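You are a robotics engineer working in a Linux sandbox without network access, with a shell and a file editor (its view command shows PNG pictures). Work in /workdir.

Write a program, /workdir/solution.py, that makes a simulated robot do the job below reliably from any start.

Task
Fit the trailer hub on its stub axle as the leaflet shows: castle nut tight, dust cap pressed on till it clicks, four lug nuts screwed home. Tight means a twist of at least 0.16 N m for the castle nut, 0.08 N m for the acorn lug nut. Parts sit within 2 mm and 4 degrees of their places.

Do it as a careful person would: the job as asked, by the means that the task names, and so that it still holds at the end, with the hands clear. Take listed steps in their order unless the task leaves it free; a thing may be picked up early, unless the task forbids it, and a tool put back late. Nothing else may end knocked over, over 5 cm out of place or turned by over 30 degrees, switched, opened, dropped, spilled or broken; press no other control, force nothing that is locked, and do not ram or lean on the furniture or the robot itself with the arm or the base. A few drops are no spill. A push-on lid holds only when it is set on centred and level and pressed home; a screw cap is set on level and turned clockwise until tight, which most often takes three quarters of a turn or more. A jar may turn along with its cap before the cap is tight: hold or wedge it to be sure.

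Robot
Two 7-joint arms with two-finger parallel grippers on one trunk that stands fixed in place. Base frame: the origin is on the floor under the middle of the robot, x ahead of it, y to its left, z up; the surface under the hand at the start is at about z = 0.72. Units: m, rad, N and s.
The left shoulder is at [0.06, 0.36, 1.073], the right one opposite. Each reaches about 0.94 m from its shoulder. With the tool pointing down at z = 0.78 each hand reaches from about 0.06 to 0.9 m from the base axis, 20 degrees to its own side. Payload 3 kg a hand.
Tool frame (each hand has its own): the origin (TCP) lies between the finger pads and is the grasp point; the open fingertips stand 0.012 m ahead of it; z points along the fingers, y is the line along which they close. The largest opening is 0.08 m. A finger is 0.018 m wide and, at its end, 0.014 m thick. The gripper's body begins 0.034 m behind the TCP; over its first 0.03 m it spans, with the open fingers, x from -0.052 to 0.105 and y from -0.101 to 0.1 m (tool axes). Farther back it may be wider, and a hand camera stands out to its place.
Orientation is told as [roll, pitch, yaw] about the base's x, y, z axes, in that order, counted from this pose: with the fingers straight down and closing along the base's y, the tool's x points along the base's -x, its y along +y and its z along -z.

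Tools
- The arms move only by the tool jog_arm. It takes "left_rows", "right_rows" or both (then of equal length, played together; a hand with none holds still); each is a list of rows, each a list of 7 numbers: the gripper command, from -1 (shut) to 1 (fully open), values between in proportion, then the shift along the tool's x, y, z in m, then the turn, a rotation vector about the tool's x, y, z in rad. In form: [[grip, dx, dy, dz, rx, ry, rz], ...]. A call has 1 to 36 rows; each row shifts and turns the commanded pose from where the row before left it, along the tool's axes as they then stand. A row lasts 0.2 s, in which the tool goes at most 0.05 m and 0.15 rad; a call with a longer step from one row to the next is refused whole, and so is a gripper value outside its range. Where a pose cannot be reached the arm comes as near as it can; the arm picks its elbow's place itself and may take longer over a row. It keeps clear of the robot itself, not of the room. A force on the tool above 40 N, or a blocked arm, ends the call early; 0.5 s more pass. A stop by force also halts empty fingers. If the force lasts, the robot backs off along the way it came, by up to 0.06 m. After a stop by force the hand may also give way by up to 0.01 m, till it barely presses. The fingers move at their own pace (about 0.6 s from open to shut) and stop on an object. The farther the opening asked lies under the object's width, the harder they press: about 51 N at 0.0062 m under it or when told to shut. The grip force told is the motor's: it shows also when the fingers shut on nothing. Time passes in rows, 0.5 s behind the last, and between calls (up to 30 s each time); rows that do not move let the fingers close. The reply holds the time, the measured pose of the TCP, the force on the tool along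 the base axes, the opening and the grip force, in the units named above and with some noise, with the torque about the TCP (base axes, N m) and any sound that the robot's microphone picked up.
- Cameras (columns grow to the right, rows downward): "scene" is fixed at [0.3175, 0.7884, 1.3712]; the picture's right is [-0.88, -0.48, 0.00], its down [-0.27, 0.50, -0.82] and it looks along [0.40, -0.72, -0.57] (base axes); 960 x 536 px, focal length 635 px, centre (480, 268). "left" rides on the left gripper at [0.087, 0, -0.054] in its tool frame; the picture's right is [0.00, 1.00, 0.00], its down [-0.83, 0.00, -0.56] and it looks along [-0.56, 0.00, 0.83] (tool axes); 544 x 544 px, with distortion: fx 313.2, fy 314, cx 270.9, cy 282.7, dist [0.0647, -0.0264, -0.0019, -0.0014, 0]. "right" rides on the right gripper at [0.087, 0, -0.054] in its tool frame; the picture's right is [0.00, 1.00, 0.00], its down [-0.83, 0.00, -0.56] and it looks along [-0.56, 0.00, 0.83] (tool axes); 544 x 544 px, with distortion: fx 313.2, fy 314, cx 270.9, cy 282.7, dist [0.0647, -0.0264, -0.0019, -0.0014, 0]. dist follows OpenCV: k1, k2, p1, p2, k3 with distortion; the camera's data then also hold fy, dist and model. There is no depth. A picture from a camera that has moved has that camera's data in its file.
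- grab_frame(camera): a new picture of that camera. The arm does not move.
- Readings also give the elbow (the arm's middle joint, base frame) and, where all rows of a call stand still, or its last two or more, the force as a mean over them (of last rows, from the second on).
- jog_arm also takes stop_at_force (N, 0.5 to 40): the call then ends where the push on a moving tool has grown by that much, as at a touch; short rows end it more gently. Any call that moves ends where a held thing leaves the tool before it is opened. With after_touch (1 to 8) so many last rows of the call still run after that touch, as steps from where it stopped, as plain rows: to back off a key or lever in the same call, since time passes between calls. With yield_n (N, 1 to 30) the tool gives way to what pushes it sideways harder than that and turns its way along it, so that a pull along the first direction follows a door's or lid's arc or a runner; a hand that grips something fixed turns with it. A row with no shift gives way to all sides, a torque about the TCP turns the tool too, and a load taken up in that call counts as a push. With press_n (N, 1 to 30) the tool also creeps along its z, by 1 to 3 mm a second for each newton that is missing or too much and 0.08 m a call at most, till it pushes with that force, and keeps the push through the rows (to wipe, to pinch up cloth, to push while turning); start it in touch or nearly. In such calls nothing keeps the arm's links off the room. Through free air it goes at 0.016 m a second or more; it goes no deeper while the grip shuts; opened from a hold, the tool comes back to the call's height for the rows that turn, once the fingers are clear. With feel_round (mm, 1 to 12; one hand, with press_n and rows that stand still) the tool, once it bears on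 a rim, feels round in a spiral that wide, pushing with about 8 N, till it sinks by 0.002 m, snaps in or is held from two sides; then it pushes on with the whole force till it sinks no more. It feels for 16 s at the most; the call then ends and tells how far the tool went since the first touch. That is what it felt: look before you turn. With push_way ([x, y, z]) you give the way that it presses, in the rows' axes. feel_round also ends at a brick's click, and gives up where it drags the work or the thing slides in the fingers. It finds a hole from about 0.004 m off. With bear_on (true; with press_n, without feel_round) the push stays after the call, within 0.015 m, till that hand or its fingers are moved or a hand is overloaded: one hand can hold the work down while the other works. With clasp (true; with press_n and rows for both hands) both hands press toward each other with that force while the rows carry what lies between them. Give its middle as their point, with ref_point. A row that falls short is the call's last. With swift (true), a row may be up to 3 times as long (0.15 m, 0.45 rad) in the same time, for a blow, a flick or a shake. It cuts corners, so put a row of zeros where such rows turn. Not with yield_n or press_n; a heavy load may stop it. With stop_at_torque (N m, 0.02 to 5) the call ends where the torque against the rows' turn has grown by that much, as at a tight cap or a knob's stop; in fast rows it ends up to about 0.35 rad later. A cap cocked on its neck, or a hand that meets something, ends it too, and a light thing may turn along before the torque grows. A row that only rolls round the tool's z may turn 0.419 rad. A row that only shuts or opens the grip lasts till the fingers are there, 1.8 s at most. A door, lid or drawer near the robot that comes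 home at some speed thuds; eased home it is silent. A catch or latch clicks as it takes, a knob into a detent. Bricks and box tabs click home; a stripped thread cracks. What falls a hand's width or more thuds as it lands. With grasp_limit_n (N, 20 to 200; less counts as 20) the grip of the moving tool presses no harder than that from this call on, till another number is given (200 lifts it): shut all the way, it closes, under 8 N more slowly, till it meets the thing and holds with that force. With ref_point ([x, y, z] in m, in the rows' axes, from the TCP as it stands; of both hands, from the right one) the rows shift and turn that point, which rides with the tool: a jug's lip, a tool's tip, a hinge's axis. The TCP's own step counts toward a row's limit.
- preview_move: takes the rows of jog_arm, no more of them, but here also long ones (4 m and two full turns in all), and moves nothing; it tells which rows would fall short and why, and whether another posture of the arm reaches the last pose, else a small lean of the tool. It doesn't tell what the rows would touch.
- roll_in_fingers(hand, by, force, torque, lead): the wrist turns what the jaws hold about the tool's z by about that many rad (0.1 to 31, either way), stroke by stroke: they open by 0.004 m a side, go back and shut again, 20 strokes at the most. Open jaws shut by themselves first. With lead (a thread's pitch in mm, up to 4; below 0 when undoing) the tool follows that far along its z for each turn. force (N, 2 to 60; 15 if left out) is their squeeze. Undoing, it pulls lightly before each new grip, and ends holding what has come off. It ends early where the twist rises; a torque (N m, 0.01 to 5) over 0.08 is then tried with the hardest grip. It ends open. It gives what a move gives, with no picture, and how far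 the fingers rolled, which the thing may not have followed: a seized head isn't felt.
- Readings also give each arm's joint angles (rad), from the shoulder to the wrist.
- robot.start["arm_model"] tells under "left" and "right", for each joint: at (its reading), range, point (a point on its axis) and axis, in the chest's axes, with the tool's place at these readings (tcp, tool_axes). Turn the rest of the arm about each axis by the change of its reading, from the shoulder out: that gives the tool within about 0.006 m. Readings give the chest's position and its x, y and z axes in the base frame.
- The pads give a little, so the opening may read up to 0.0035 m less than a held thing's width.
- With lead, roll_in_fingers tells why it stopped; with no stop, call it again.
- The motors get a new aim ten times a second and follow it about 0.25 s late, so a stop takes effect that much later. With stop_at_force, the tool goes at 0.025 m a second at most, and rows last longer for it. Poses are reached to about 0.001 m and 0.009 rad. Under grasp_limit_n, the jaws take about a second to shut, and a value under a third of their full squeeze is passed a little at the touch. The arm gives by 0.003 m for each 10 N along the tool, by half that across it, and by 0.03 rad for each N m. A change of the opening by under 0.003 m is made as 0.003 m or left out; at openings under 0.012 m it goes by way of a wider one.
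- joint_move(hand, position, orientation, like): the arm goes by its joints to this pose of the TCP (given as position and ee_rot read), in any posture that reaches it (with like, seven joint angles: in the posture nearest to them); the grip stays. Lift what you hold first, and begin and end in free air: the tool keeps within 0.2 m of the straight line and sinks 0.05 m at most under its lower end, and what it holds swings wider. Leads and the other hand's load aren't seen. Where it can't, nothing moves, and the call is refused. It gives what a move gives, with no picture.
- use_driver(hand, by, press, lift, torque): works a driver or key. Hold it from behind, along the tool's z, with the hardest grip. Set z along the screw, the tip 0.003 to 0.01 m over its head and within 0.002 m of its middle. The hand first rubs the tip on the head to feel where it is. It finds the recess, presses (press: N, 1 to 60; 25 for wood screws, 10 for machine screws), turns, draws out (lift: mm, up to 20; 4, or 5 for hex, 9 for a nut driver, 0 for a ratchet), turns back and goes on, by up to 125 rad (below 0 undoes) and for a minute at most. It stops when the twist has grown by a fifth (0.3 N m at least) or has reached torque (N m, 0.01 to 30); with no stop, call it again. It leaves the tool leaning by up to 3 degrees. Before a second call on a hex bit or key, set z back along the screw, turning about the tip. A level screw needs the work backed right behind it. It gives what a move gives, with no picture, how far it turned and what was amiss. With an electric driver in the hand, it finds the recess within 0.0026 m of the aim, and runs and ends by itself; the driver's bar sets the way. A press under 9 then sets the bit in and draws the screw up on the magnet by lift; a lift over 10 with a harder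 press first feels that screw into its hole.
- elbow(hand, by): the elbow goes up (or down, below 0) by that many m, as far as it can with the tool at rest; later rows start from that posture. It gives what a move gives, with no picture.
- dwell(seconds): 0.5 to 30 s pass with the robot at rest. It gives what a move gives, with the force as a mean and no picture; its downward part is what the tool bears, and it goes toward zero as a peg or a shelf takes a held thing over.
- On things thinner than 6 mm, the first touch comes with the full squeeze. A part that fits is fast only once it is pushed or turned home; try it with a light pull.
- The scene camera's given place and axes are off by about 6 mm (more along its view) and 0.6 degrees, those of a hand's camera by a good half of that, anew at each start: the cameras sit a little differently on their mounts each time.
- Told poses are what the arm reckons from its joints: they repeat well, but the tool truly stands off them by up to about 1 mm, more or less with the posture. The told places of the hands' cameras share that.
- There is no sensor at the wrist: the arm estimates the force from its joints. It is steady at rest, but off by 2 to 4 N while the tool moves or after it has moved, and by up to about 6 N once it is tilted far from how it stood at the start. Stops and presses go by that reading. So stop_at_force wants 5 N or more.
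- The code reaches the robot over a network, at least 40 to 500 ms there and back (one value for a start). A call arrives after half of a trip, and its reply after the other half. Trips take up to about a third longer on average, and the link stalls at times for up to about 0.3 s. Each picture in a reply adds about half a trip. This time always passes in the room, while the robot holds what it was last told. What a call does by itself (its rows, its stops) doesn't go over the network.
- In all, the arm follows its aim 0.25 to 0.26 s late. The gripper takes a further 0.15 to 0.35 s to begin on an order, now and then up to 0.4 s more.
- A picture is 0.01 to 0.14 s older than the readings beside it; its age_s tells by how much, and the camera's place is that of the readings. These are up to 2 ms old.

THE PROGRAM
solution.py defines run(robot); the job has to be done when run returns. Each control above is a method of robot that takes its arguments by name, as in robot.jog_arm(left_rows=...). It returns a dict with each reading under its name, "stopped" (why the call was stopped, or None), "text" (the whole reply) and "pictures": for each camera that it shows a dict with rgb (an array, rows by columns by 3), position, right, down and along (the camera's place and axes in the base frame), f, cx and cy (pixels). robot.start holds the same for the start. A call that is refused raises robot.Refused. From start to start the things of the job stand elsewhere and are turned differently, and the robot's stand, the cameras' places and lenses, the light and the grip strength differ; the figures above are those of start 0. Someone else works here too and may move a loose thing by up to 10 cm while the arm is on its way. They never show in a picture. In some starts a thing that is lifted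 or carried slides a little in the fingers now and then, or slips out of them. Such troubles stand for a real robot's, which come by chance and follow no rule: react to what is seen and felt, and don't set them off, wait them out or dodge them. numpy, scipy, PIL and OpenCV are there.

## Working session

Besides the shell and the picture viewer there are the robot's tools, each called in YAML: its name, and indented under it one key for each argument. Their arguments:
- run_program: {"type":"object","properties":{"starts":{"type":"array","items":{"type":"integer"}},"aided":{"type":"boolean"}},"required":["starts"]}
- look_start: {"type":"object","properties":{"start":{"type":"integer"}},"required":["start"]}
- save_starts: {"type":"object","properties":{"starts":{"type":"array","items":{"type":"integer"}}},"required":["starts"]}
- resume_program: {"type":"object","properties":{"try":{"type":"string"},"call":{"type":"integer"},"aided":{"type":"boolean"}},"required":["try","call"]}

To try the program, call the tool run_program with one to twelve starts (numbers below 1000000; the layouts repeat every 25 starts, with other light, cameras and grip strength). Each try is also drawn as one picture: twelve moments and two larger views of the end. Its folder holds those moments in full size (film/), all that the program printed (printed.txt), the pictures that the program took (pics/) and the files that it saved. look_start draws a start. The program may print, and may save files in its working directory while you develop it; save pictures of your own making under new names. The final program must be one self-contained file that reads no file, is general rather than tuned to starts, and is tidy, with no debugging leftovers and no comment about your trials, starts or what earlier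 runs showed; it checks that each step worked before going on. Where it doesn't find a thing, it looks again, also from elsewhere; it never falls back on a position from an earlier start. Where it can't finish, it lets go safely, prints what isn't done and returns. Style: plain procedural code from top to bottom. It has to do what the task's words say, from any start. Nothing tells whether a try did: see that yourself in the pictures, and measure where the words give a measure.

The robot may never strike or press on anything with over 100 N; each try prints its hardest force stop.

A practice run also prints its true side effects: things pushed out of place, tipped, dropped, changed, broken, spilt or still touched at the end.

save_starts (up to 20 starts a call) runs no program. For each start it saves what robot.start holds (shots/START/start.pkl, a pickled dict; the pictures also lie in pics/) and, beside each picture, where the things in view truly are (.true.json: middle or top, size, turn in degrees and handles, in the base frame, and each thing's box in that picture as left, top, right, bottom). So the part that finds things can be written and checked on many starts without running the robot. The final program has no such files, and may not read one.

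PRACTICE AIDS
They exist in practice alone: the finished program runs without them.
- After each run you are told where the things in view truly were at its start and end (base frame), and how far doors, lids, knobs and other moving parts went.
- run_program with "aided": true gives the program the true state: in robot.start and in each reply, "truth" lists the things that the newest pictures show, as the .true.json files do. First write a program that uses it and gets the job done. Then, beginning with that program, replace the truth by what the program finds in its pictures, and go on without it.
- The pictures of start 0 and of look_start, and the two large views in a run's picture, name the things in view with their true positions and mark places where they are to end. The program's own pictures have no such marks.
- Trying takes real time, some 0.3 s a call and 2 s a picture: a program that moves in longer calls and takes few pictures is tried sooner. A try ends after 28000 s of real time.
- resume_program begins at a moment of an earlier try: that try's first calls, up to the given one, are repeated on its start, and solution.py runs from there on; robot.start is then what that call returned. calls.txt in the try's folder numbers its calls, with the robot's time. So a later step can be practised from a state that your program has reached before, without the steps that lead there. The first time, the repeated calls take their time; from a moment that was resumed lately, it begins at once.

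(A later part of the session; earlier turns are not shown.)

```bash
cd /workdir; cat src/a_head.py src/b_motion.py src/c_plan.py
```

```text
"""Fit the trailer hub on its stub axle, in the order of the leaflet.

All places are in the board's frame: its origin is the point of the board's top under the axle, its
axes are those of the robot's base. A pose is a pair of a place and a matrix of axes.
"""
from types import SimpleNamespace

import cv2
import numpy as np
from scipy.ndimage import maximum_filter1d
from scipy.optimize import least_squares
from scipy.spatial import ConvexHull
from scipy.spatial.transform import Rotation

MM = 0.001
DEG = np.pi / 180
UP = np.array([0.0, 0.0, 1.0])
CHANCE = np.random.default_rng(0)

# The robot.
TOOL_DOWN = np.diag([-1.0, 1.0, -1.0])
SHOULDER = {"left": np.array([0.06, 0.36, 1.073]), "right": np.array([0.06, -0.36, 1.073])}
PARKING = {"left": np.array([0.68, 0.59, 0.98]), "right": np.array([0.68, -0.59, 0.98])}
PLAIN_POSTURE = [0, 0.45, 0, 1.8, 0, 1.0, 0]
YAW_MIDDLE = {"left": -45 * DEG, "right": 45 * DEG}
UPPER_ARM, FOREARM, WRIST_OFFSET, HAND_LENGTH = 0.3266, 0.3928, 0.088, 0.207
CAMERA_PLACE = np.array([87, 0, -54]) * MM
CAMERA_AXIS = np.array([-0.5631, 0.0, 0.8264])
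FINGERTIP = 12.2 * MM
FULL_OPENING = 80 * MM

# The fixture.
BOARD_HEIGHT = 0.732
PLATE_HOLES = np.array([[x, y, 10] for x in (-55, 55) for y in (-70, 70)]) * MM
PEGS = {"seal": (-105, 165), "inner bearing": (-105, 245), "outer bearing": (-105, -165), "washer": (-105, -245)}
# Upright solids in mm: middle x and y, half length and width, radius of the corners, top.
FIXTURE = np.array([[0, 0, 2000, 2000, 0, -12],      # table
                    [-10, 0, 170, 365, 0, 0],        # board
                    [152.5, 0, 7.5, 365, 0, 16],     # rail
                    [0, 0, 70, 85, 0, 10],           # axle plate
                    [0, 0, 0, 0, 22, 36],            # shoulder of the axle
                    [0, 0, 0, 0, 12.5, 126],         # spindle
                    [-105, 165, 0, 0, 21, 13], [-105, 245, 0, 0, 18, 16],
                    [-105, -165, 0, 0, 18, 16], [-105, -245, 0, 0, 15, 13]]) * MM
# The leaflet leans back behind the board.
LEAFLET = SimpleNamespace(foot=0.18, lean=0.35, half_width=0.3, top=0.26)
# The room that may be taken up by any loose part, by the small ones, and by the finished hub at any angle.
ANY_PART = np.array([[0, 0, 200, 420, 0, 80]]) * MM
LITTER = np.array([[0, 0, 2000, 2000, 0, 22]]) * MM
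FINISHED_HUB = np.array([[0, 0, 0, 0, 66, 93], [0, 0, 0, 0, 31, 135]]) * MM

# The parts. In mm: the width between the fingers, the least and most height of the grip over the middle, how far
# aside of the pads the middle may be, and its height once fitted. Then the steps in degrees at which the fingers meet
# it squarely, the grip's force, and the share of its outline that has to show in pictures.
PARTS = {kind: SimpleNamespace(width=width * MM, low=low * MM, high=high * MM, aside=aside * MM, seat=seat * MM,
                               step=step, force=force, share=share)
         for kind, width, low, high, aside, seat, step, force, share in (
             ("seal", 50, 3, 10.5, 7, 33, 15, 200, 0.22),
             ("inner bearing", 45, 0, 7.5, 7, 43.5, 15, 45, 0.22),
             ("hub", 58, 27, 30, 15, 69, 90, 70, 0.2),
             ("outer bearing", 45, 10, 13, 7, 103, 15, 30, 0.22),
             ("washer", 38, 8.3, 11.5, 7, 111.5, 15, 20, 0.22),
             ("castle nut", 30, 6, 12, 11, 121, 60, 40, 0.15),
             ("dust cap", 57, 5, 12.5, 9, 118, 15, 20, 0.2),
             ("lug nut", 21, 2.5, 10, 7.5, 77.5, 90, 40, 0.15))}


# ---------------------------------------------------------------- poses and motion

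def turn(vector):
    return Rotation.from_rotvec(vector).as_matrix()


def unit(vector):
    return vector / np.maximum(np.linalg.norm(vector, axis=-1, keepdims=True), 1e-12)


def heading(angle):
    return np.array([np.cos(angle), np.sin(angle), 0.0])


def wrapped(angle, period=2 * np.pi):
    return (angle + period / 2) % period - period / 2


def attitude(yaw, pitch=0.0):
    """Axes of the tool. A positive pitch lowers the camera and points the fingers along the yaw."""
    angles = np.stack(np.broadcast_arrays(yaw, np.negative(pitch)), -1)
    return Rotation.from_euler("ZY", angles).as_matrix() @ TOOL_DOWN


def yaw_middle(arm, place):
    out = place - arm.shoulder
    return YAW_MIDDLE[arm.name] + np.arctan2(out[..., 1], out[..., 0])


def lean_and_yaw(arm, place, axes):
    """Split tool axes into a lean from the vertical and a yaw that lies in the wrist's range."""
    hinge = np.cross(-UP, axes[..., 2])
    lean = unit(hinge) * np.arccos(np.clip(-axes[..., 2:, 2], -1, 1))
    level = turn(-lean) @ axes @ TOOL_DOWN
    middle = yaw_middle(arm, place)
    return lean, middle + wrapped(np.arctan2(level[..., 1, 0], level[..., 0, 0]) - middle)


def route(arm, start, goal, step=40 * MM, angle=0.14):
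    """Poses on the straight way from one pose to another, one for each row."""
    lean0, yaw0 = lean_and_yaw(arm, *start)
    lean1, yaw1 = lean_and_yaw(arm, *goal)
    swing = np.linalg.norm(lean1 - lean0) + abs(yaw1 - yaw0)
    count = max(1, int(np.ceil(max(np.linalg.norm(goal[0] - start[0]) / step, swing / angle))))
    shares = np.arange(1, count + 1)[:, None] / count
    axes = turn(lean0 + (lean1 - lean0) * shares) @ attitude(yaw0 + (yaw1 - yaw0) * shares[:, 0])
    return list(zip(start[0] + (goal[0] - start[0]) * shares, axes))


def take_reading(arm, reply):
    arm.place = np.array(reply[arm.name + "_position"]) - arm.origin
    arm.axes = Rotation.from_euler("xyz", reply[arm.name + "_ee_rot"]).as_matrix() @ TOOL_DOWN
    arm.force = np.array(reply[arm.name + "_force"])
    arm.width = reply[arm.name + "_width"]
    arm.text = reply["text"]
    arm.stopped = reply["stopped"] or ""
    arm.heard += arm.text.partition("heard:")[2].partition("\n")[0]


def make_arm(robot, name):
    arm = SimpleNamespace(robot=robot, name=name, opening=FULL_OPENING, held=None, heard="", mount=np.zeros(6),
                          origin=BOARD_HEIGHT * UP, shoulder=SHOULDER[name] - BOARD_HEIGHT * UP)
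    take_reading(arm, robot.start)
    arm.aim = (arm.place, arm.axes)
    return arm


def set_origin(arm, origin):
    """Tell the arm where the board's frame lies by its own reckoning."""
    change = origin - arm.origin
    arm.origin, arm.shoulder, arm.place = origin, arm.shoulder - change, arm.place - change
    arm.aim = (arm.aim[0] - change, arm.aim[1])


def rows_along(pose, poses, openings):
    """Rows that lead from a pose through others, and where they end. The robot takes four decimals."""
    rows = []
    for (place, axes), opening in zip(poses, openings):
        offset = (pose[1].T @ (place - pose[0])).round(4)
        swing = Rotation.from_matrix(pose[1].T @ axes).as_rotvec().round(4)
        rows.append([float(np.clip(2 * opening / FULL_OPENING - 1, -1, 1)), *offset.tolist(), *swing.tolist()])
        pose = (pose[0] + pose[1] @ offset, pose[1] @ turn(swing))
    return rows, pose


def follow(arm, poses, openings=None, **options):
    """Run the tool through the poses. True when it got to the last one."""
    lead_in = route(arm, arm.aim, poses[0], angle=0.145)[:-1]
    poses, openings = lead_in + poses, [arm.opening] * len(lead_in) + (openings or [arm.opening] * len(poses))
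    for first in range(0, len(poses), 36):
        batch = poses[first:first + 36]
        rows, end = rows_along(arm.aim, batch, openings[first:first + 36])
        take_reading(arm, arm.robot.jog_arm(**{arm.name + "_rows": rows}, **options))
        arm.opening = openings[first + len(batch) - 1]
        if "on the row's line" in arm.stopped:
            way = unit(batch[-1][0] - arm.aim[0])
            arm.aim = (arm.aim[0] + way * (way @ (arm.place - arm.aim[0])), arm.aim[1])
            return False
        if arm.stopped or "out of reach" in arm.text:
            arm.aim = (arm.place, arm.axes)
            return False
        arm.aim = end
    return True


def true_up(arm, share):
    """Take a share of the arm's error of pose into account, so that the next move makes up for it."""
    place, axes = arm.aim
    swing = Rotation.from_matrix(arm.axes @ axes.T).as_rotvec()
    arm.aim = (place + share * (arm.place - place), turn(share * swing) @ axes)


def can_follow(arm, poses):
    """Ask the robot whether the arm gets through the poses, without moving it."""
    poses = poses[::-max(2, len(poses) // 30 + 1)][::-1]
    rows, _ = rows_along(arm.aim, poses, [arm.opening] * len(poses))
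    try:
        reply = arm.robot.preview_move(**{arm.name + "_rows": rows})
    except arm.robot.Refused:
        return False
    return "would fall short" not in reply["text"]


def move(arm, place, axes=None, step=40 * MM, angle=0.14, **options):
    goal = (np.array(place, float), arm.aim[1] if axes is None else axes)
    return follow(arm, route(arm, arm.aim, goal, step, angle), **options)


def shift(arm, offset, **options):
    return move(arm, arm.aim[0] + offset, **options)


def set_fingers(arm, opening, **options):
    return follow(arm, [arm.aim], [opening], **options)


# ---------------------------------------------------------------- reach and room

def strain(arm, places, axes):
    """How awkward tool poses are for the arm: 0 when easy, infinite beyond its reach or its wrist's range."""
    pointing = axes[..., 2]
    out = places - HAND_LENGTH * pointing - arm.shoulder
    wrist = out - WRIST_OFFSET * unit(out - np.sum(out * pointing, -1, keepdims=True) * pointing)
    distance = np.linalg.norm(wrist, axis=-1)
    spare = UPPER_ARM + FOREARM - distance
    corner = np.arccos(np.clip((distance ** 2 + FOREARM ** 2 - UPPER_ARM ** 2) / (2 * distance * FOREARM), -1, 1))
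    slope = (np.arcsin(wrist[..., 2] / distance) - corner - 12 * DEG)[..., None]
    forearm = unit(wrist * [1, 1, 0]) * np.cos(slope) + UP * np.sin(slope)
    bend = np.arccos(np.clip(np.sum(forearm * pointing, -1), -1, 1))
    twist = np.abs(lean_and_yaw(arm, places, axes)[1] - yaw_middle(arm, places))
    cost = (np.maximum(0, 1 - spare / (30 * MM)) + np.maximum(0, 1 - bend / (25 * DEG))
            + np.maximum(0, twist / (30 * DEG) - 4))
    return np.where((spare > 5 * MM) & (twist < 152 * DEG), cost, np.inf)


def block(x, y, z, spacing):
    """Points on the surface of a block that is given by its spans in mm."""
    ticks = [np.linspace(low, high, int((high - low) / spacing) + 2) for low, high in (x, y, z)]
    grid = np.stack(np.meshgrid(*ticks), -1).reshape(-1, 3)
    return grid[((grid == grid.min(0)) | (grid == grid.max(0))).any(1)] * MM


FINGER_BLOCKS = [block((-9, 9), (0, 14), (-7, 12.2), 7), block((-10, 10), (8, 20), (-15, -8), 13),
                 block((-10.5, 10.5), (11, 26), (-34, -21), 16)]
HAND_POINTS = np.concatenate([block((-20, 20), (-101, 101), (-50, -34), 17),       # palm
                              block((-32, 32), (-101, 101), (-95, -60), 21),
                              block((-55, -40), (-18, 18), (-70, -45), 26),        # plug
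                              block((72, 108), (-18, 18), (-80, -45), 19),         # camera
                              [(45 * heading(angle * DEG) - back * UP) * MM                    # wrist
                               for angle in range(0, 360, 30) for back in range(110, 250, 26)]])


def finger_points(opening):
    """Points of both fingers, for one opening or for many."""
    finger = np.concatenate(FINGER_BLOCKS) + np.multiply.outer(opening, [[0, 0.5, 0]])
    return np.concatenate([finger, finger * [1, -1, 1]], -2)


def placed(points, places, axes):
    """Points of a thing's own frame, for one pose of it or for many."""
    return places[..., None, :] + points @ np.swapaxes(axes, -1, -2)


def beside(x, y, solid):
    """The level distance from an upright solid; negative within its outline."""
    out_x, out_y = np.abs(x - solid[0]) - solid[2], np.abs(y - solid[1]) - solid[3]
    return np.hypot(np.maximum(out_x, 0), np.maximum(out_y, 0)) + np.minimum(np.maximum(out_x, out_y), 0) - solid[4]


def clearance(points, solids):
    """How far the nearest of the points keeps from the solids and the leaflet; negative inside them."""
    x, y, z = np.moveaxis(points, -1, 0)
    least = np.max([LEAFLET.foot + LEAFLET.lean * z - x, np.abs(y) - LEAFLET.half_width, z - LEAFLET.top], 0)
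    for solid in solids:
        out, over = beside(x, y, solid), z - solid[5]
        gap = np.hypot(np.maximum(out, 0), np.maximum(over, 0)) + np.minimum(np.maximum(out, over), 0)
        least = np.minimum(least, gap)
    return least.min(-1)


def lift_needed(points, solids, margin):
    """How far the points have to rise to keep a margin from the solids and the leaflet."""
    x, y, z = np.moveaxis(points, -1, 0)
    floor = np.minimum((x + margin - LEAFLET.foot) / LEAFLET.lean, LEAFLET.top + margin)
    floor *= np.abs(y) < LEAFLET.half_width + margin
    for solid in solids:
        floor = np.maximum(floor, (beside(x, y, solid) < margin) * (solid[5] + margin))
    return (floor - z).max(-1)


def solids_of(job, without=None):
    """Everything that a hand has to keep clear of."""
    return np.concatenate([FIXTURE, job.unknown] + [thing.solids for thing in job.loose + job.fitted
                                                    if thing is not without])


def route_through(arm, stops, step):
    legs = [(start, goal) for start, goal in zip(stops, stops[1:])
            if np.abs(goal[0] - start[0]).max() + np.abs(goal[1] - start[1]).max() > 1e-5]
    return [pose for leg in legs for pose in route(arm, *leg, step)] or stops[-1:]


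def ways_to(arm, solids, goal, margin=12 * MM):
    """Free ways to a pose, the best first. A part is carried as low as the things around allow."""
    start, body = arm.aim, np.concatenate([HAND_POINTS, finger_points(max(arm.width, arm.opening))])
    drawn_in = (start[0] + goal[0]) / 2 - [80 * MM, 0, 0]
    direct = route(arm, start, goal)
    vias, step, level = [[], [(drawn_in, direct[len(direct) // 2][1])]], 40 * MM, max(start[0][2], goal[0][2])
    if arm.held:
        body = np.concatenate([body, placed(SHAPES[arm.held.kind].shell, *arm.held.pose)])
        vias += [[(start[0], goal[1])], [(drawn_in, goal[1])]]
        step, level = 30 * MM, min(start[0][2], goal[0][2])
    ways = []
    for via in vias:
        places, axes = map(np.array, zip(start, *route_through(arm, [start, *via, goal], 0.95 * step)))
        needed = places[:, 2] + lift_needed(placed(body, places, axes), np.concatenate([solids, LITTER]), margin)
        needed = np.maximum(maximum_filter1d(needed, 3), [start[0][2], *[level] * (len(places) - 2), goal[0][2]])
        places[:, 2] = np.minimum(np.maximum.accumulate(needed), np.maximum.accumulate(needed[::-1])[::-1])
        effort = strain(arm, places, axes)
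        cost = effort[np.argmax(np.isfinite(effort)):].sum() / 20 + places[:, 2].sum()
        if np.isfinite(cost):
            ways.append((cost, route_through(arm, [start, *zip(places, axes), goal], step)))
    return [way for _, way in sorted(ways, key=lambda pair: pair[0])]


def is_parked(arm):
    return np.linalg.norm(arm.place + arm.origin - PARKING[arm.name]) < 10 * MM


def park(job, arm):
    """Take a hand out of the way and bring its arm into the plain posture."""
    if is_parked(arm):
        return
    goal = (PARKING[arm.name] - arm.origin, attitude(0.0))
    ways = ways_to(arm, solids_of(job), goal)
    if not (ways and follow(arm, ways[0])):
        move(arm, np.append(arm.aim[0][:2], 0.3))
    try:
        take_reading(arm, arm.robot.joint_move(hand=arm.name, position=PARKING[arm.name].tolist(),
                                               orientation=[0, 0, 0], like=PLAIN_POSTURE))
        arm.aim = goal if is_parked(arm) else (arm.place, arm.axes)
    except arm.robot.Refused:
        move(arm, *goal)


def free_way(job, arm, goal, beyond=(), margin=12 * MM):
    """A way to a pose that is free, and that the arm can follow, on through the poses beyond. Or None.

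    Where the arm's posture forbids it, the arm starts afresh from its parking place.
    """
    for _ in range(2):
        ways = ways_to(arm, solids_of(job), goal, margin)
        for way in ways:
            if can_follow(arm, [*way, *beyond]):
                return way
        if not ways or is_parked(arm):
            break
        park(job, arm)
    return None


def travel(job, arm, goal, beyond=(), margin=12 * MM):
    way = free_way(job, arm, goal, beyond, margin)
    if not (way and follow(arm, way)):
        return False
    true_up(arm, 0.3)
    return True


def other_arm(job, arm):
    return job.right if arm is job.left else job.left
```

```bash
cd /workdir; cat src/e_shapes.py src/g_find.py src/h_things.py
```

```text
# ---------------------------------------------------------------- shapes of the parts

def loft(profile, middle=(0, 0), spin=0.0, squash=1.0, count=36):
    """Rings of points for a profile of (radius, height) or (radius, height, sides) in mm.

    The profile runs outward along the bottom, up the outside and back down the bore.
    """
    angles = np.arange(count) * 2 * np.pi / count
    rings = []
    for radius, height, *sides in profile:
        radii = radius / np.cos(wrapped(angles - np.pi / 2, 2 * np.pi / sides[0])) if sides else radius
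        rings.append(np.stack([middle[0] + radii * np.cos(angles), middle[1] + squash * radii * np.sin(angles),
                               np.full(count, height)], -1))
    return np.array(rings) @ turn([0, 0, spin * DEG]).T * MM


def crown_tooth(middle):
    """Rings of points for one of the teeth between the castle nut's slots."""
    angles = (middle + np.array([-20, -7, 7, 20])) * DEG
    face = np.array([14.4 * heading(angle) for angle in angles] + [9.6 * heading(angle) for angle in angles[::-1]])
    core = np.broadcast_to(face.mean(0), face.shape)
    return np.array([core + 3.2 * UP, face + 3.2 * UP, face + 7.5 * UP, core + 7.5 * UP]) * MM


def make_shape(lofts):
    """Edges and a voxel model of a solid. Each edge keeps the normals of the two faces that meet in it."""
    corners = np.concatenate([rings.reshape(-1, 3) for rings in lofts])
    radius = np.linalg.norm(corners, axis=1).max()
    cell = max(0.4 * MM, radius / 70)
    half = int(radius / cell) + 2
    voxels = np.zeros((2 * half,) * 3, np.uint8)
    edges = []
    for rings in lofts:
        ahead, above = np.roll(rings, -1, 1), np.roll(rings, -1, 0)
        normals = unit(np.cross(np.roll(ahead, -1, 0) - rings, above - ahead))
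        for ends, others, level in ((ahead, np.roll(normals, 1, 0), True), (above, np.roll(normals, 1, 1), False)):
            agreement = np.sum(normals * others, -1)
            sharp = (agreement < 0.93) | ((agreement > 0.99999) & level)
            edges.append(np.dstack([rings, ends, normals, others, sharp]).reshape(-1, 13))
        for layer, height in enumerate((np.arange(2 * half) - half + 0.5) * cell):
            cuts = [low + (high - low) * (height - low[0, 2]) / (high[0, 2] - low[0, 2])
                    for low, high in zip(rings, above) if (low[0, 2] < height) != (high[0, 2] < height)]
            outlines = [np.int32(16 * (cut[:, :2] / cell + half - 0.5)) for cut in cuts]
            voxels[layer] |= cv2.fillPoly(np.zeros_like(voxels[layer]), outlines, 1, shift=4) if cuts else 0
    edges = np.concatenate(edges)
    lengths = np.linalg.norm(edges[:, 3:6] - edges[:, :3], axis=1)
    pieces = np.ceil(lengths / (radius / 7)).astype(int) * (lengths > 0.2 * MM)
    shares = np.concatenate([(np.arange(count) + 0.5) / count for count in pieces if count])[:, None]
    edges, lengths = np.repeat(edges, pieces, 0), np.repeat(lengths / np.maximum(pieces, 1), pieces)
    along = edges[:, 3:6] - edges[:, :3]
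    points, normals = edges[:, :3] + along * shares, np.array([edges[:, 6:9], edges[:, 9:12]])
    hull = corners[ConvexHull(corners).vertices]
    return SimpleNamespace(points=points, steps=unit(along) * lengths[:, None], sharp=edges[:, 12] > 0,
                           normals=normals, offsets=np.sum(normals * points, -1), voxels=voxels, cell=cell,
                           hull=hull, shell=hull[::len(hull) // 60 + 1], radius=radius, foot=-hull[:, 2].min())


# Each shape stands as it is fitted, with its middle at the origin.
CONE = [(13.3, -7), (20, -7), (20, -6.3), (22.5, -6.3), (22.5, -5.2), (19.7, 5.2), (19.7, 6), (17, 6), (17, 7),
        (13.3, 7)]
SEAL = loft([(15.7, -3), (20, -3), (25, -3), (25, 3), (20, 3), (15.7, 3)])
SQUEEZED_SEAL = make_shape([SEAL * [1.08, 0.84, 1]])
HUB_BARREL = [(26, -38), (30.3, -38), (30.3, -13.5), (29, -5.5), (29, 30)]
FLANGE = [loft([(1, -13.5), (65.6, -13.5), (65.6, -5.5), (1, -5.5)], spin=spin, squash=0.5, count=72)
          for spin in (45, 135)]
STUDS = [loft([(0, -5.5), (6, -5.5), (6, 11.5), (0, 11.5)], (50.8, 0), spin, count=18) for spin in (45, 135, 225, 315)]
SHAPES = {
    "seal": make_shape([SEAL]),
    "inner bearing": make_shape([loft(CONE)]),
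    "outer bearing": make_shape([loft([(radius, -height) for radius, height in CONE[::-1]])]),
    "washer": make_shape([loft([(9.8, -1.5), (19, -1.5), (19, 1.5), (9.8, 1.5)])]),
    "hub": make_shape([loft(HUB_BARREL + [(25.5, 30), (26, 37.5), (23, 37.5), (20.3, 26.5), (16.5, 26.5), (16.5, -20),
                                          (26, -20)])] + FLANGE + STUDS),
    "capped hub": make_shape([loft(HUB_BARREL + [(28, 33), (28, 60.6), (23, 65.8), (0, 65.8), (0, -38)])] + FLANGE),
    "castle nut": make_shape([loft([(9.6, -7.5), (15, -7.5, 6), (15, 3.2, 6), (9.6, 3.2)])]
                             + [crown_tooth(middle) for middle in range(30, 360, 60)]),
    "dust cap": make_shape([loft([(26.5, -17.5), (29, -17.5), (29, -16.2), (28, -16.2), (28, 11.6), (23, 16.8),
                                  (0, 16.8), (0, 15), (22, 15), (26.5, 10)])]),
    "lug nut": make_shape([loft([(6.9, -14), (7.5, -14), (10.5, -9.5), (10.5, -9.5, 6), (10.5, 7.5, 6), (10.4, 7.5),
                                 (9.9, 9.5), (8.4, 11.3), (6.1, 12.8), (3.2, 13.7), (0, 14), (0, 6), (6.9, 6)])]),
}


# ---------------------------------------------------------------- recognising the parts

def spun(axes, span, step):
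    return [turn(UP * angle * DEG) @ axes for angle in range(0, span, step)]


UPRIGHT, UPSIDE_DOWN, ON_ITS_SIDE = np.eye(3), turn([np.pi, 0, 0]), turn([np.pi / 2, 0, 0])
RESTS = {"seal": [UPRIGHT], "washer": [UPRIGHT], "hub": spun(UPRIGHT, 90, 10),
         "inner bearing": [UPRIGHT, UPSIDE_DOWN], "outer bearing": [UPRIGHT, UPSIDE_DOWN],
         "dust cap": [UPRIGHT, UPSIDE_DOWN],
         "castle nut": spun(UPRIGHT, 60, 20) + spun(UPSIDE_DOWN, 60, 20),
         "lug nut": spun(ON_ITS_SIDE, 180, 15) + spun(UPRIGHT, 60, 30)}
# How a part may lie besides, once it has fallen.
TUMBLED = {"castle nut": spun(ON_ITS_SIDE, 360, 20), "dust cap": spun(ON_ITS_SIDE, 360, 15),
           "hub": (spun(turn([48 * DEG, 0, 0]), 360, 15) + spun(turn([121 * DEG, 0, 0]), 360, 15)
                   + spun(UPSIDE_DOWN, 90, 10))}


def ground(points):
    """Height of the table, board, rail or plate under the points. Points that only graze a side count as beside it."""
    height = np.full(points.shape[:-1], FIXTURE[0, 5])
    for solid in FIXTURE[1:4]:
        height[np.all(np.abs(points[..., :2] - solid[:2]) < solid[2:4] - 3 * MM, -1)] = solid[5]
    return height


def resting(points, places, axes):
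    """The places at those heights at which a thing with these points, turned so, touches the ground."""
    points = placed(points, places, axes)
    return places + UP * (ground(points) - points[..., 2]).max(-1)[..., None]


def showing(views, place, count=4):
    """The nearest views that show a place."""
    pixels = [np.int32(project(view, place)) for view in views]
    views = [view for view, (column, row) in zip(views, pixels)
             if 20 < column < view.open.shape[1] - 20 and 20 < row < view.open.shape[0] - 20 and view.open[row, column]]
    return sorted(views, key=lambda view: np.linalg.norm(view.place - place))[:count]


def ranked(shape, views, choices):
    """For each choice of places and axes its best pose with a rough score; best first."""
    found = []
    for places, axes in choices:
        if len(places):
            edges, whole = support(shape, (places.mean(0), axes), views, 2, places, axes, 130)
            scores = edges / np.sqrt(whole + 300)
            found.append((scores.max(), (places[scores.argmax()], axes)))
    return sorted(found, key=lambda guess: -guess[0])


def grid_round(middle, reach, heights=(0,)):
    ticks = np.arange(-reach, reach + MM, 3 * MM)
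    return middle + np.stack(np.meshgrid(ticks, ticks, heights), -1).reshape(-1, 3)


def guesses(job, kind, views, middle, reach):
    """Rough poses of a part that lies, stands or leans within reach of a place."""
    shape, places = SHAPES[kind], grid_round(middle, reach)
    around = (shape.radius + reach) * np.array([heading(angle * DEG) for angle in range(0, 360, 90)])
    downhill = unit(around[ground(middle + around) < ground(middle - around)])
    choices = []
    for rest in RESTS[kind] + (TUMBLED.get(kind, []) if job.setbacks else []):
        level = resting(shape.shell, places, rest)
        choices.append((level, rest))
        for axes in (turn(np.cross(UP, way) * angle * DEG) @ rest for way in downhill for angle in (18, 36)):
            leaning = resting(shape.shell, places, axes)
            choices.append((leaning[leaning[:, 2] < level[:, 2] + MM], axes))
    return ranked(shape, views, choices)


def bore_darkness(pose, views):
    """Positive where the open end of a lug nut shows as dark as it should, negative where it shows bright."""
    mouth = placed(block((-3.5, 3.5), (-3.5, 3.5), (-14, -14), 2), *pose)
    total = 0.0
    for view in showing(views, mouth.mean(0)):
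        facing = unit(pose[0] - view.place) @ pose[1][:, 2] - 0.15
        total += max(facing, 0) * max(0.45 - sample(view, view.light, mouth[None]).mean() / 100, -0.45)
    return total


def best_fit(kind, views, poses, rounds=0):
    """Refine rough poses and keep the best, for some more rounds if asked. A lug nut is tried both ways round."""
    def merit(fit):
        if kind == "lug nut":
            return fit.score + 500 * bore_darkness(fit.pose, views)
        return fit.score * (1 + 0.1 * fit.pose[1][2, 2])

    fits = [refine(SHAPES[kind], pose, views, 1.5 * MM, 6 * DEG) for pose in poses]
    for _ in range(rounds):
        fits += [refine(SHAPES[kind], fit.pose, views, 1.5 * MM, 8 * DEG) for fit in sorted(fits, key=merit)[-2:]]
    if kind == "lug nut":
        place, axes = max(fits, key=lambda fit: fit.score).pose
        fits.append(refine(SHAPES[kind], (place - 2 * MM * axes[:, 2], axes @ UPSIDE_DOWN), views, MM, 4 * DEG))
    return max(fits, key=merit)


def is_plain(views, place):
    """Whether the views show nothing but bare wood, table or straight edges within 4 cm of a place."""
    for view in views:
        column, row = np.int32(project(view, place))
        half = int(40 * MM * view.picture["f"] / np.linalg.norm(view.place - place))
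        window = np.s_[max(row - half, 0):row + half, max(column - half, 0):column + half]
        strong = view.direction[window][view.strength[window] * view.open[window] > 0.6]
        if len(strong) - abs(np.exp(2j * np.float32(strong)).sum()) > half:
            return False
    return True


def scan(job, kind, views, tiles, count):
    """The best fits of a kind of part on the tiles, which are 6 cm wide."""
    found = []
    for tile in tiles:
        near = showing(views, tile)
        if not is_plain(near, tile):
            found.append(guesses(job, kind, near, tile, 30 * MM)[:2])
    found.sort(key=lambda pair: -pair[0][0])
    fits = [best_fit(kind, showing(views, pair[0][1][0]), [pose for _, pose in pair], 1) for pair in found[:count]]
    return sorted(fits, key=lambda fit: -fit.score)


def fit_askew(kind, views, places, angles):
    """The best fit of a ring that hangs askew, by about one of the angles, with its middle at one of the places."""
    tilts = [axes for angle in angles for axes in spun(turn([angle * DEG, 0, 0]), 360, 30)]
    rough = ranked(SHAPES[kind], views, [(places, axes) for axes in tilts])
    return best_fit(kind, views, [pose for _, pose in rough[:4]], 1)


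def fit_upright(kind, views, place, heights):
    """The best fit of a part that stands upright over a place, at one of the heights."""
    spins = spun(UPRIGHT, 90, 5) if "hub" in kind else spun(UPRIGHT, 60, 10) if "nut" in kind else [UPRIGHT]
    places = place * [1, 1, 0] + heights[:, None] * UP
    choices = [(group, axes) for group in np.array_split(places, len(places) // 8 + 1) for axes in spins]
    fits = [refine(SHAPES[kind], pose, views, np.array([0.5, 0.5, 1.5]) * MM, np.array([1.5, 1.5, 4]) * DEG)
            for _, pose in ranked(SHAPES[kind], views, choices)[:4]]
    return max(fits, key=lambda fit: fit.score)


# ---------------------------------------------------------------- keeping track of the parts

TILES = np.array([[x, y, 0] for x in range(-210, 160, 60) for y in range(-450, 460, 60)]) * MM
LOOKOUTS = np.array([[-130, -330, 0], [80, -330, 0], [80, -150, 0], [-130, -110, 0], [-130, 110, 0], [-130, 330, 0],
                     [70, 300, 0], [100, 110, 0]]) * MM
STUD_CIRCLE = 50.8 * MM


def make_thing(kind, pose):
    """A part in a pose, with upright solids that enclose it."""
    place, axes = pose
    hull = placed(SHAPES[kind].hull, place, axes)
    solids = [[*place[:2], 0, 0, np.linalg.norm((hull - place)[:, :2], axis=1).max(), hull[:, 2].max()]]
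    if kind == "hub" and axes[2, 2] > 0.99:
        pieces = [(0, 0, 30.5, 38), (0, 0, 42, -5.5)] + [(out, angle, radius, top) for angle in range(45, 360, 90)
                                                         for out, radius, top in ((42, 24, -5.5), (50.8, 6, 12))]
        solids = [[*(place + axes @ heading(angle * DEG) * out * MM)[:2], 0, 0, radius * MM, place[2] + top * MM]
                  for out, angle, radius, top in pieces]
    return SimpleNamespace(kind=kind, pose=pose, solids=np.array(solids), looked=None, sure=True)


def on_peg(kind):
    return np.append(PEGS[kind], 8) * MM + SHAPES[kind].foot * UP, UPRIGHT


def settled(kind, pose):
    """A fitted pose, made exact where the part lies flat on the ground or sits on its peg."""
    place, axes = pose
    if kind in ("seal", "washer") and axes[2, 2] < 0:
        axes = axes @ UPSIDE_DOWN
    faces = [axes[:, 2], -axes[:, 2]] + [axes @ heading(angle * DEG) for angle in range(30, 360, 60) if "nut" in kind]
    face = max(faces, key=lambda normal: normal[2])
    if face[2] < np.cos(6 * DEG):
        return place, axes
    axes = turn(np.cross(face, UP)) @ axes
    heights = [resting(SHAPES[kind].hull, place, axes)[2]] + ([on_peg(kind)[0][2]] if kind in PEGS else [])
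    height = min(heights, key=lambda height: abs(height - place[2]))
    return (np.append(place[:2], height) if abs(height - place[2]) < 2.5 * MM else place), axes


def lacking(job, kind):
    return job.todo.count(kind) - sum(thing.kind == kind for thing in job.loose)


def recognise(job, views, tiles):
    """Add to the loose things those parts that show in the views and aren't accounted for yet."""
    def note(kind, fit):
        job.loose.append(make_thing(kind, settled(kind, fit.pose)))
        job.loose[-1].sure = fit.share > PARTS[kind].share and fit.score > 70
        for view in views:
            hide(view, placed(1.1 * SHAPES[kind].hull, *fit.pose))

    for view in views:
        hide(view, block((-11, 11), (-11, 11), (20, 126), 200))
        for thing in job.loose + job.fitted:
            hide(view, placed(1.1 * SHAPES[thing.kind].hull, *thing.pose))
    for kind in (kind for kind in PEGS if lacking(job, kind)):
        near = showing(views, on_peg(kind)[0])
        fit = max(refine(SHAPES[kind], on_peg(kind), near, MM, 2 * DEG),
                  fit_askew(kind, near, grid_round(on_peg(kind)[0], 9 * MM, (MM, 4 * MM)), (10, 20, 30)),
                  key=lambda fit: fit.share)
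        if fit.share > 0.3:
            note(kind, fit)
    for view in views:
        for x, y, _, _, radius, top in FIXTURE[-len(PEGS):] / MM:
            hide(view, loft([(radius + 2, 0), (radius + 2, 8), (13, top)], (x, y)).reshape(-1, 3))
    for kind in sorted(PARTS, key=lambda kind: -SHAPES[kind].radius):
        for fit in scan(job, kind, views, tiles, 4 + 2 * lacking(job, kind)) if lacking(job, kind) else []:
            taken = [thing.pose[0] for thing in job.loose] + [place for other, place in job.empty if other == kind]
            if (lacking(job, kind) and fit.share > 0.6 * PARTS[kind].share
                    and all(np.linalg.norm(fit.pose[0] - place) > 15 * MM for place in taken)):
                note(kind, fit)


def nearer_arm(job, place):
    return min(job.left, job.right, key=lambda arm: np.linalg.norm(place - arm.shoulder) - 0.06 * (arm is job.left))


def search(job, near=None, views=()):
    """Look for the parts that are lacking, round a place or all over the bench."""
    views = list(views)
    targets = LOOKOUTS if near is None else [near * [1, 1, 0]]
    for target in targets:
        target = target + np.append(CHANCE.uniform(-20 * MM, 20 * MM, 2), 0)
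        views += look_at(job, nearer_arm(job, target), target, 0.26, 2 if near is None else 4)
    recognise(job, views, TILES if near is None else TILES[np.linalg.norm(TILES - targets[0], axis=1) < 0.19])
    if near is None and any(lacking(job, kind) for kind in PARTS):
        job.empty = []
    job.unknown = ANY_PART if lacking(job, "hub") else ANY_PART[:0]


def inspect(job, arm, thing):
    """Look at a thing from close by. Gives it with its exact pose, or None where it isn't there."""
    kind, place = thing.kind, thing.pose[0]
    views = look_at(job, arm, place, 0.125 + 1.2 * SHAPES[kind].radius, 3, subject=thing)
    job.loose = [other for other in job.loose if other is not thing]
    fit = best_fit(kind, views, [thing.pose] + [pose for _, pose in guesses(job, kind, views, place, 12 * MM)[:6]], 2)
    if fit.share < PARTS[kind].share or fit.score < 60:
        job.empty.append((kind, place))
        return None
    thing = make_thing(kind, settled(kind, refine(SHAPES[kind], settled(kind, fit.pose), views, 0.5 * MM * (1 - UP),
                                                  DEG * UP, (1, 0, 0, 0)).pose))
    thing.looked = arm
    job.loose.append(thing)
    return thing
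```

```bash
cd /workdir; cat src/i_grasp.py
```

```text
# ---------------------------------------------------------------- choosing a grasp

def is_upside_down(thing):
    return thing.pose[1][2, 2] < -0.7


def taking_frame(thing):
    """Axes of a thing of which z points to the side that the hand comes from; x runs along a lying lug nut."""
    along = thing.pose[1][:, 2]
    if thing.kind == "lug nut" and abs(along[2]) < 0.7:
        across = unit(np.cross(UP, along))
        return np.array([along, across, np.cross(along, across)]).T
    return thing.pose[1] @ UPSIDE_DOWN if is_upside_down(thing) else thing.pose[1]


def upright_pitch(along):
    """The tool's pitch at which a part stands upright, from the part's axis in the tool's frame."""
    return np.arctan2(-along[..., 0], -along[..., 2])


def fit_for_mounting(kind, along):
    middle = 38 * DEG if kind == "lug nut" else 0
    return (np.abs(upright_pitch(along) - middle) < 14 * DEG) & (np.abs(along[..., 1]) < np.sin(8 * DEG))


def way_out(axes):
    """The steepest direction in which open fingers leave what lies between them."""
    return unit(UP - axes[..., 2:, 1] * axes[..., 1])


def grasp_choices(job, arm, thing, mounting):
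    """Tool poses at a thing with what they cost, cheapest first; the room that they need isn't checked yet."""
    kind, part, frame = thing.kind, PARTS[thing.kind], taking_frame(thing)
    low = part.low if mounting or kind == "hub" else min(part.low, 4 * MM)
    pitches = [-52, -45, -37, -30, -24, -18, -10, 0, 12, 19, 25] + ([38, 50, 62] if frame[2, 2] < 0.7 else [])
    yaws, pitches, heights, aside, spare = (grid.ravel() for grid in np.meshgrid(
        np.arange(0, 360, 15) * DEG, np.array(pitches) * DEG, np.arange(low, part.high + 0.1 * MM, 1.5 * MM),
        np.array([0] if mounting else [0, -3, 3, -6, 6]) * MM, np.array([16, 9, 5]) * MM))
    askew = wrapped(yaws, part.step * DEG)
    axes = frame @ attitude(yaws, pitches)
    out = way_out(axes) if frame[2, 2] > 0.7 else frame[:, 2]
    offsets = heights[:, None] * out + aside[:, None] * np.cross(out, axes[..., 1])
    places, along = thing.pose[0] + offsets, thing.pose[1][:, 2] @ axes
    usable = (np.abs(askew) < 31 * DEG) & (axes[:, 2, 2] < -0.4)
    usable &= np.abs(np.sum(offsets * axes[..., 0], 1)) < part.aside + (20 * MM if kind == "hub" else 0) * (1 - frame[2, 2])
    if mounting:
        usable &= (np.abs(askew) < DEG) & fit_for_mounting(kind, along)
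    cost = np.full(len(places), np.inf)
    cost[usable] = strain(arm, places[usable], axes[usable])
    if mounting and kind != "lug nut":
        pitch = upright_pitch(along[usable])
        cost[usable] += np.abs(pitch) + 0.5 * strain(arm, np.tile(0.15 * UP, (len(pitch), 1)), attitude(0.0, pitch))
    cost += (50 * (heights - low) + 70 * np.abs(aside) + 35 * (16 * MM - spare) + 4 * askew ** 2
             + 0.4 * (1 + axes[:, 2, 2]) + np.abs(axes[:, 2, 1]) + np.maximum(0, pitches - 25 * DEG)
             + 0.05 * np.abs(lean_and_yaw(arm, places, axes)[1] - yaw_middle(arm, places))
             + CHANCE.uniform(0, 0.02 + 0.15 * min(job.setbacks, 4), len(cost)))
    order = np.argsort(cost)[:np.isfinite(cost).sum()]
    squared = frame @ attitude((yaws - askew)[order] * (kind != "seal"), pitches[order])
    return cost[order], places[order], axes[order], spare[order], np.swapaxes(squared, 1, 2) @ thing.pose[1]


def grasps(job, arm, thing, mounting, count=6):
    """The best ways to take a thing, either as it has to be mounted or just to carry it."""
    cost, places, axes, spare, gripped = grasp_choices(job, arm, thing, mounting)
    solids = solids_of(job, thing)
    gaps = np.array([clearance(thing.pose[0][None] * [1, 1, 0], [solid]) for solid in solids])
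    close, hull = solids[gaps < 80 * MM], placed(SHAPES[thing.kind].hull, *thing.pose)
    found = []
    for some in np.array_split(np.arange(len(cost)), len(cost) // 150 + 1):
        if not len(some) or len(found) >= count and cost[some[0]] > found[count - 1].cost:
            break
        local = (hull - places[some, None]) @ axes[some]
        opening = np.minimum(2 * np.abs(local[..., 1]).max(1) + spare[some], 76 * MM)
        fingers = placed(finger_points(opening), places[some], axes[some])
        shut = clearance(placed(finger_points(PARTS[thing.kind].width), places[some], axes[some]), FIXTURE[:4])
        room = np.minimum(*(clearance(fingers + rise * way_out(axes[some, None]), close) for rise in (3 * MM, 15 * MM)))
        free = ((np.minimum(shut, clearance(fingers, close)) > 0.3 * MM) & (room > 1.2 * MM)
                & (local[..., 2].min(1) > -31 * MM))
        for best, width, gap in zip(some[free], opening[free], room[free]):
            hand = clearance(placed(HAND_POINTS, places[best], axes[best]), solids[gaps < 0.25])
            if hand > 3 * MM:
                tight = max(0, 1 - gap / (4 * MM)) + 0.5 * max(0, 1 - hand / (10 * MM))
                found.append(SimpleNamespace(cost=cost[best] + tight, pose=(places[best], axes[best]), opening=width,
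                                             gripped=gripped[best]))
        found.sort(key=lambda grasp: grasp.cost)
    return found[:count]


# ---------------------------------------------------------------- picking up and setting down

HOVER = 40 * MM
SEAL_SQUEEZE = 42 * MM


def in_hand(arm, pose):
    """A pose in the tool's frame, midway between the fingers."""
    return (pose[0] - arm.place) @ arm.axes * [1, 0, 1], arm.axes.T @ pose[1]


def held_pose(arm):
    return arm.place + arm.axes @ arm.held.pose[0], arm.axes @ arm.held.pose[1]


def holding_at(held, place, yaw, pitch):
    """Tool poses that bring the middle of the held part to a place."""
    axes = attitude(yaw, pitch)
    return place - axes @ held.pose[0], axes


def see_held(arm):
    """Check in a picture that the part is in the hand, and note how it has slid or swung in the fingers.

    One picture tells distance badly, so a part that seems to have moved little is taken to have slid straight down.
    """
    held, view, (place, axes) = arm.held, snap(arm), held_pose(arm)
    starts = [(place + arm.axes @ [x * MM, 0, z * MM], turn(arm.axes[:, 1] * swing * DEG) @ axes)
              for x, z, swing in ((0, 0, 0), (0, 1, 0), (0, 5, 0), (5, 0, 0), (-5, 0, 0), (0, 0, 20), (0, 0, -20))]
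    shape = SQUEEZED_SEAL if held.kind == "seal" else SHAPES[held.kind]
    fits = [refine(shape, pose, [view], np.array([2, 0.3, 2]) * MM, np.array([1.5, 6, 2]) * DEG, frame=arm.axes)
            for pose in starts]
    best = max(fits, key=lambda fit: fit.score)
    if best.share < 0.8 * PARTS[held.kind].share:
        return False
    good = [fit.pose for fit in fits if fit.score > 0.88 * best.score]
    moved = np.median([pose[0] for pose in good], 0) - place
    swing = np.arcsin(np.median([np.cross(axes[:, 2], pose[1][:, 2]) @ arm.axes[:, 1] for pose in good]))
    depth, rise = np.linalg.lstsq(np.array([unit(place - view.place), UP]).T, moved, rcond=None)[0]
    if abs(depth) < 5 * MM:
        moved = rise * UP
    if np.linalg.norm(moved) > 1.5 * MM or abs(swing) > 4 * DEG:
        held.pose = in_hand(arm, (place + moved, turn(arm.axes[:, 1] * swing * (abs(swing) > 4 * DEG)) @ axes))
    return True


def still_holds(arm):
    """Whether the part is still in the hand. The soft seal can't be felt, so it has to be seen."""
    if arm.held.kind == "seal":
        return see_held(arm)
    return 0.75 * PARTS[arm.held.kind].width < arm.width < PARTS[arm.held.kind].width + 10 * MM


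def carry_through(arm, poses):
    """Follow the poses with a part in the hand. False when it is lost or the arm is held up."""
    for _ in range(3):
        if follow(arm, poses):
            return arm.held.kind == "seal" or still_holds(arm)
        if "left the tool" not in arm.stopped or not still_holds(arm):
            return False
        nearest = np.argmin([np.linalg.norm(place - arm.place) + 0.1 * np.linalg.norm(axes - arm.axes)
                             for place, axes in poses])
        poses = route(arm, arm.aim, poses[nearest]) + poses[nearest + 1:]
    return False


def let_go(arm, rise=HOVER):
    """Open the fingers a little and draw them away from the part."""
    width = max(arm.width, PARTS[arm.held.kind].width) if arm.held else arm.width
    arm.held = None
    set_fingers(arm, min(width + 9 * MM, FULL_OPENING))
    shift(arm, rise * way_out(arm.aim[1]), step=15 * MM)


def twist_off(job, arm, seal):
    """Draw the seal, which clings to its peg, off with a twist as wide as there is room for."""
    middle, (place, axes) = seal.pose[0], arm.aim
    body = np.concatenate([HAND_POINTS, finger_points(PARTS["seal"].width)])
    for angle in (-40, 40, -20, 20, 0):
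        twists = turn(np.linspace(0, angle * DEG, 7)[:, None] * UP)
        places, all_axes = middle + twists @ (place - middle) + np.linspace(0, 7 * MM, 7)[:, None] * UP, twists @ axes
        room = clearance(placed(body, places, all_axes), solids_of(job))
        if room.min() > min(room[0] - MM, 4 * MM) and strain(arm, places, all_axes).max() < 1:
            break
    for goal in ((places[-1], all_axes[-1]), (places[-1] + 33 * MM * UP, all_axes[-1])):
        if not move(arm, *goal, step=15 * MM, angle=0.1):
            move(arm, *goal, step=15 * MM, angle=0.1)
    return see_held(arm)


def pick_up(job, arm, thing, options):
    """Take a thing by the first grasp that the arm can reach. True when it hangs in the hand."""
    kind, part = thing.kind, PARTS[thing.kind]
    for grasp in options:
        (place, axes), arm.opening = grasp.pose, grasp.opening
        hover = (place + HOVER * way_out(axes), axes)
        if travel(job, arm, hover, route(arm, hover, grasp.pose, 10 * MM)):
            break
    else:
        return False
    fit = refine(SHAPES[kind], thing.pose, [snap(arm)], 0.7 * MM, 2 * DEG, (1, 1, 1, 0, 0, 0))
    if fit.share < 0.6 * part.share or np.linalg.norm(fit.pose[0] - thing.pose[0]) > 3 * MM:
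        return False
    move(arm, place - (1.5 * MM * UP if kind == "washer" else 0), step=10 * MM, stop_at_force=7)
    if np.linalg.norm(arm.place - place) > 3 * MM:
        move(arm, hover[0], step=15 * MM)
        return False
    set_fingers(arm, SEAL_SQUEEZE if kind == "seal" else 0, grasp_limit_n=part.force)
    arm.held = SimpleNamespace(kind=kind, pose=(in_hand(arm, thing.pose)[0], grasp.gripped),
                               up=taking_frame(thing)[:, 2] @ thing.pose[1])
    if kind != "seal" and not still_holds(arm):
        let_go(arm)
        return False
    job.loose = [other for other in job.loose if other is not thing]
    return twist_off(job, arm, thing) if kind == "seal" else carry_through(arm, route(arm, arm.aim, hover, 8 * MM))


def turn_over(job, giver):
    """Pass a part that hangs upside down to the other hand, which takes it by its top. Gives the arm that has it."""
    taker, held, part = other_arm(job, giver), giver.held, PARTS[giver.held.kind]
    side = np.sign(taker.shoulder[1] - giver.shoulder[1])
    meeting = np.array([-0.14, -giver.origin[1], 0.24])
    axes = turn([side * np.pi / 2, 0, 0]) @ attitude(0.0, upright_pitch(-held.pose[1][:, 2]))
    way = free_way(job, giver, (meeting - axes @ held.pose[0], axes))
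    if not (way and carry_through(giver, way)):
        return giver
    see_held(giver)
    place, top = held_pose(giver)[0], held_pose(giver)[1][:, 2]
    axes = turn([-side * np.pi / 2, 0, 0]) @ attitude(-side * np.pi / 2)
    grip = (place + max(part.low, 6 * MM) * top, axes)
    ready = (grip[0] - 0.15 * axes[:, 2], axes)
    taker.opening = opening = min(part.width + 20 * MM, FULL_OPENING)
    if not travel(job, taker, ready, route(taker, ready, grip)):
        return giver
    move(taker, grip[0] - 35 * MM * axes[:, 2])
    if move(taker, grip[0], step=10 * MM, stop_at_force=9):
        set_fingers(taker, 0, grasp_limit_n=part.force)
        taker.held = SimpleNamespace(kind=held.kind, pose=in_hand(taker, held_pose(giver)), up=UP)
    leaving, staying = (giver, taker) if taker.held and still_holds(taker) else (taker, giver)
    leaving.held = None
    set_fingers(leaving, opening)
    shift(leaving, -0.1 * leaving.aim[1][:, 2], step=20 * MM)
    park(job, leaving)
    return staying


def with_stack(job):
    """The bench as it will be once the hub stands on the axle."""
    return SimpleNamespace(**{**vars(job), "unknown": np.concatenate([job.unknown, FINISHED_HUB])})


def resting_pitch(arm):
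    """The tool's pitch that brings the held part as near to level on the board as the hand allows."""
    held = arm.held
    for pitch in np.linspace(1, 0, 15) * upright_pitch(held.pose[1] @ held.up):
        height = -(placed(SHAPES[held.kind].hull, *held.pose) @ attitude(0.0, pitch)[2]).min()
        if height + (HAND_POINTS @ attitude(0.0, pitch)[2]).min() > 4 * MM:
            break
    return pitch, max(height - MM, MM - (finger_points(arm.width) @ attitude(0.0, pitch)[2]).min())


def set_down(job, arm):
    """Put the held part on a free spot of the board where the left hand can take it as it has to be mounted."""
    held, shape, solids = arm.held, SHAPES[arm.held.kind], solids_of(job)
    pitch, height = resting_pitch(arm)
    x, y, yaws = (grid.ravel() for grid in np.meshgrid(np.arange(-155, 130, 20) * MM, np.arange(-330, 340, 20) * MM,
                                                       np.arange(0, 360, 20) * DEG))
    spots = np.stack([x, y, np.full(len(x), height + attitude(0.0, pitch)[2] @ held.pose[0])], -1)
    places, axes = holding_at(held, spots, yaws, pitch)
    room = clearance(spots[:, None] * [1, 1, 0], solids[2:]) - shape.radius
    cost = (strain(arm, places, axes) + 2 * np.linalg.norm(places - arm.place, axis=1)
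            + 2 * np.maximum(0, 1 - room / (35 * MM))
            + 0.1 * np.abs(lean_and_yaw(arm, places, axes)[1] - lean_and_yaw(arm, *arm.aim)[1]))
    if held.kind == "lug nut":
        domes = axes @ held.pose[1][:, 2]
        again = attitude(np.arctan2(domes[:, 1], domes[:, 0]), -45 * DEG)
    else:
        again = attitude(yaw_middle(job.left, spots))
    cost += 2 * strain(job.left, spots, again)
    cost[(room < 10 * MM) | (x - 0.8 * shape.radius < -180 * MM) | (np.abs(y) + shape.radius > 360 * MM)] = np.inf
    for best in np.argsort(cost)[:min(np.isfinite(cost).sum(), 150)]:
        goal, thing = (places[best], axes[best]), make_thing(held.kind, (spots[best], axes[best] @ held.pose[1]))
        if clearance(placed(HAND_POINTS, *goal), solids) < 2.5 * MM:
            continue
        if not grasps(with_stack(job), job.left, thing, taking_frame(thing)[2, 2] > 0.97 and not is_upside_down(thing), 1):
            continue
        hover = (goal[0] + 25 * MM * UP, goal[1])
        way = free_way(job, arm, hover, route(arm, hover, goal, 10 * MM))
        if way:
            if not carry_through(arm, way):
                return False
            move(arm, goal[0], step=2.5 * MM, stop_at_force=6)
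            job.loose.append(thing)
            let_go(arm)
            return True
    return False


def empty_hand(job, arm):
    """Put down what the hand still holds. Gives the place round which the part has to be sought, if there is one."""
    if arm.held is None or still_holds(arm) and set_down(job, arm):
        return None
    if still_holds(arm):
        move(arm, arm.aim[0] * [1, 1, 0], step=2.5 * MM, stop_at_force=6)
    place = arm.place
    let_go(arm)
    return place


def recover(job, arm):
    """After a step that went wrong: put the part down, or look for it where it fell."""
    job.setbacks += 1
    place = empty_hand(job, arm)
    if place is not None:
        job.empty = []
        search(job, place)


def best_plan(job, things, mounting):
    """The easiest way to take one of the things. Moving it first counts as dearer than taking it for mounting."""
    ways = [(job.left, False, 1.2), (job.right, False, 1.2)] + [(job.left, True, 0)] * mounting
    plans = [SimpleNamespace(cost=options[0].cost + penalty, thing=thing, arm=arm, mounting=direct, options=options)
             for thing in things for arm, direct, penalty in ways
             for options in [grasps(job, arm, thing, direct)] if options]
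    none = SimpleNamespace(cost=np.inf, thing=things[0], arm=nearer_arm(job, things[0].pose[0]), options=[])
    return min(plans, key=lambda plan: plan.cost, default=none)


def carry_out(job, plan):
    """Go one step on with a plan: look at its thing, or take it. True when the thing is held for mounting."""
    arm, thing = plan.arm, plan.thing
    if thing.looked is not arm:
        if not inspect(job, arm, thing):
            search(job, thing.pose[0])
        return False
    park(job, other_arm(job, arm))
    if pick_up(job, arm, thing, plan.options):
        if is_upside_down(thing):
            arm = turn_over(job, arm)
        if plan.mounting or set_down(job, arm):
            return plan.mounting
    thing.looked = None
    recover(job, arm)
    return False


def fetch(job, kind):
    """Get a part into the left hand, held as it has to be mounted. Parts that lie awkwardly are moved first."""
    searches = 0
    for _ in range(24):
        things = [thing for thing in job.loose if thing.kind == kind]
        if not things and searches == 4:
            break
        if not things:
            search(job)
            searches += 1
            job.setbacks += 1
        elif carry_out(job, best_plan(job, things, True)):
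            return True
    return False


def clear_behind_axle(job):
    """Bring those parts to the front that would be hard to take once the hub stands in the way."""
    for _ in range(12):
        plans = [best_plan(job, [thing], False) for thing in job.loose
                 if thing.kind in ("castle nut", "dust cap", "lug nut")]
        plans = [plan for plan in plans if plan.options
                 and best_plan(with_stack(job), [plan.thing], True).cost > min(plan.cost + 0.6, 3)]
        if not plans:
            return
        carry_out(job, min(plans, key=lambda plan: plan.cost))
```

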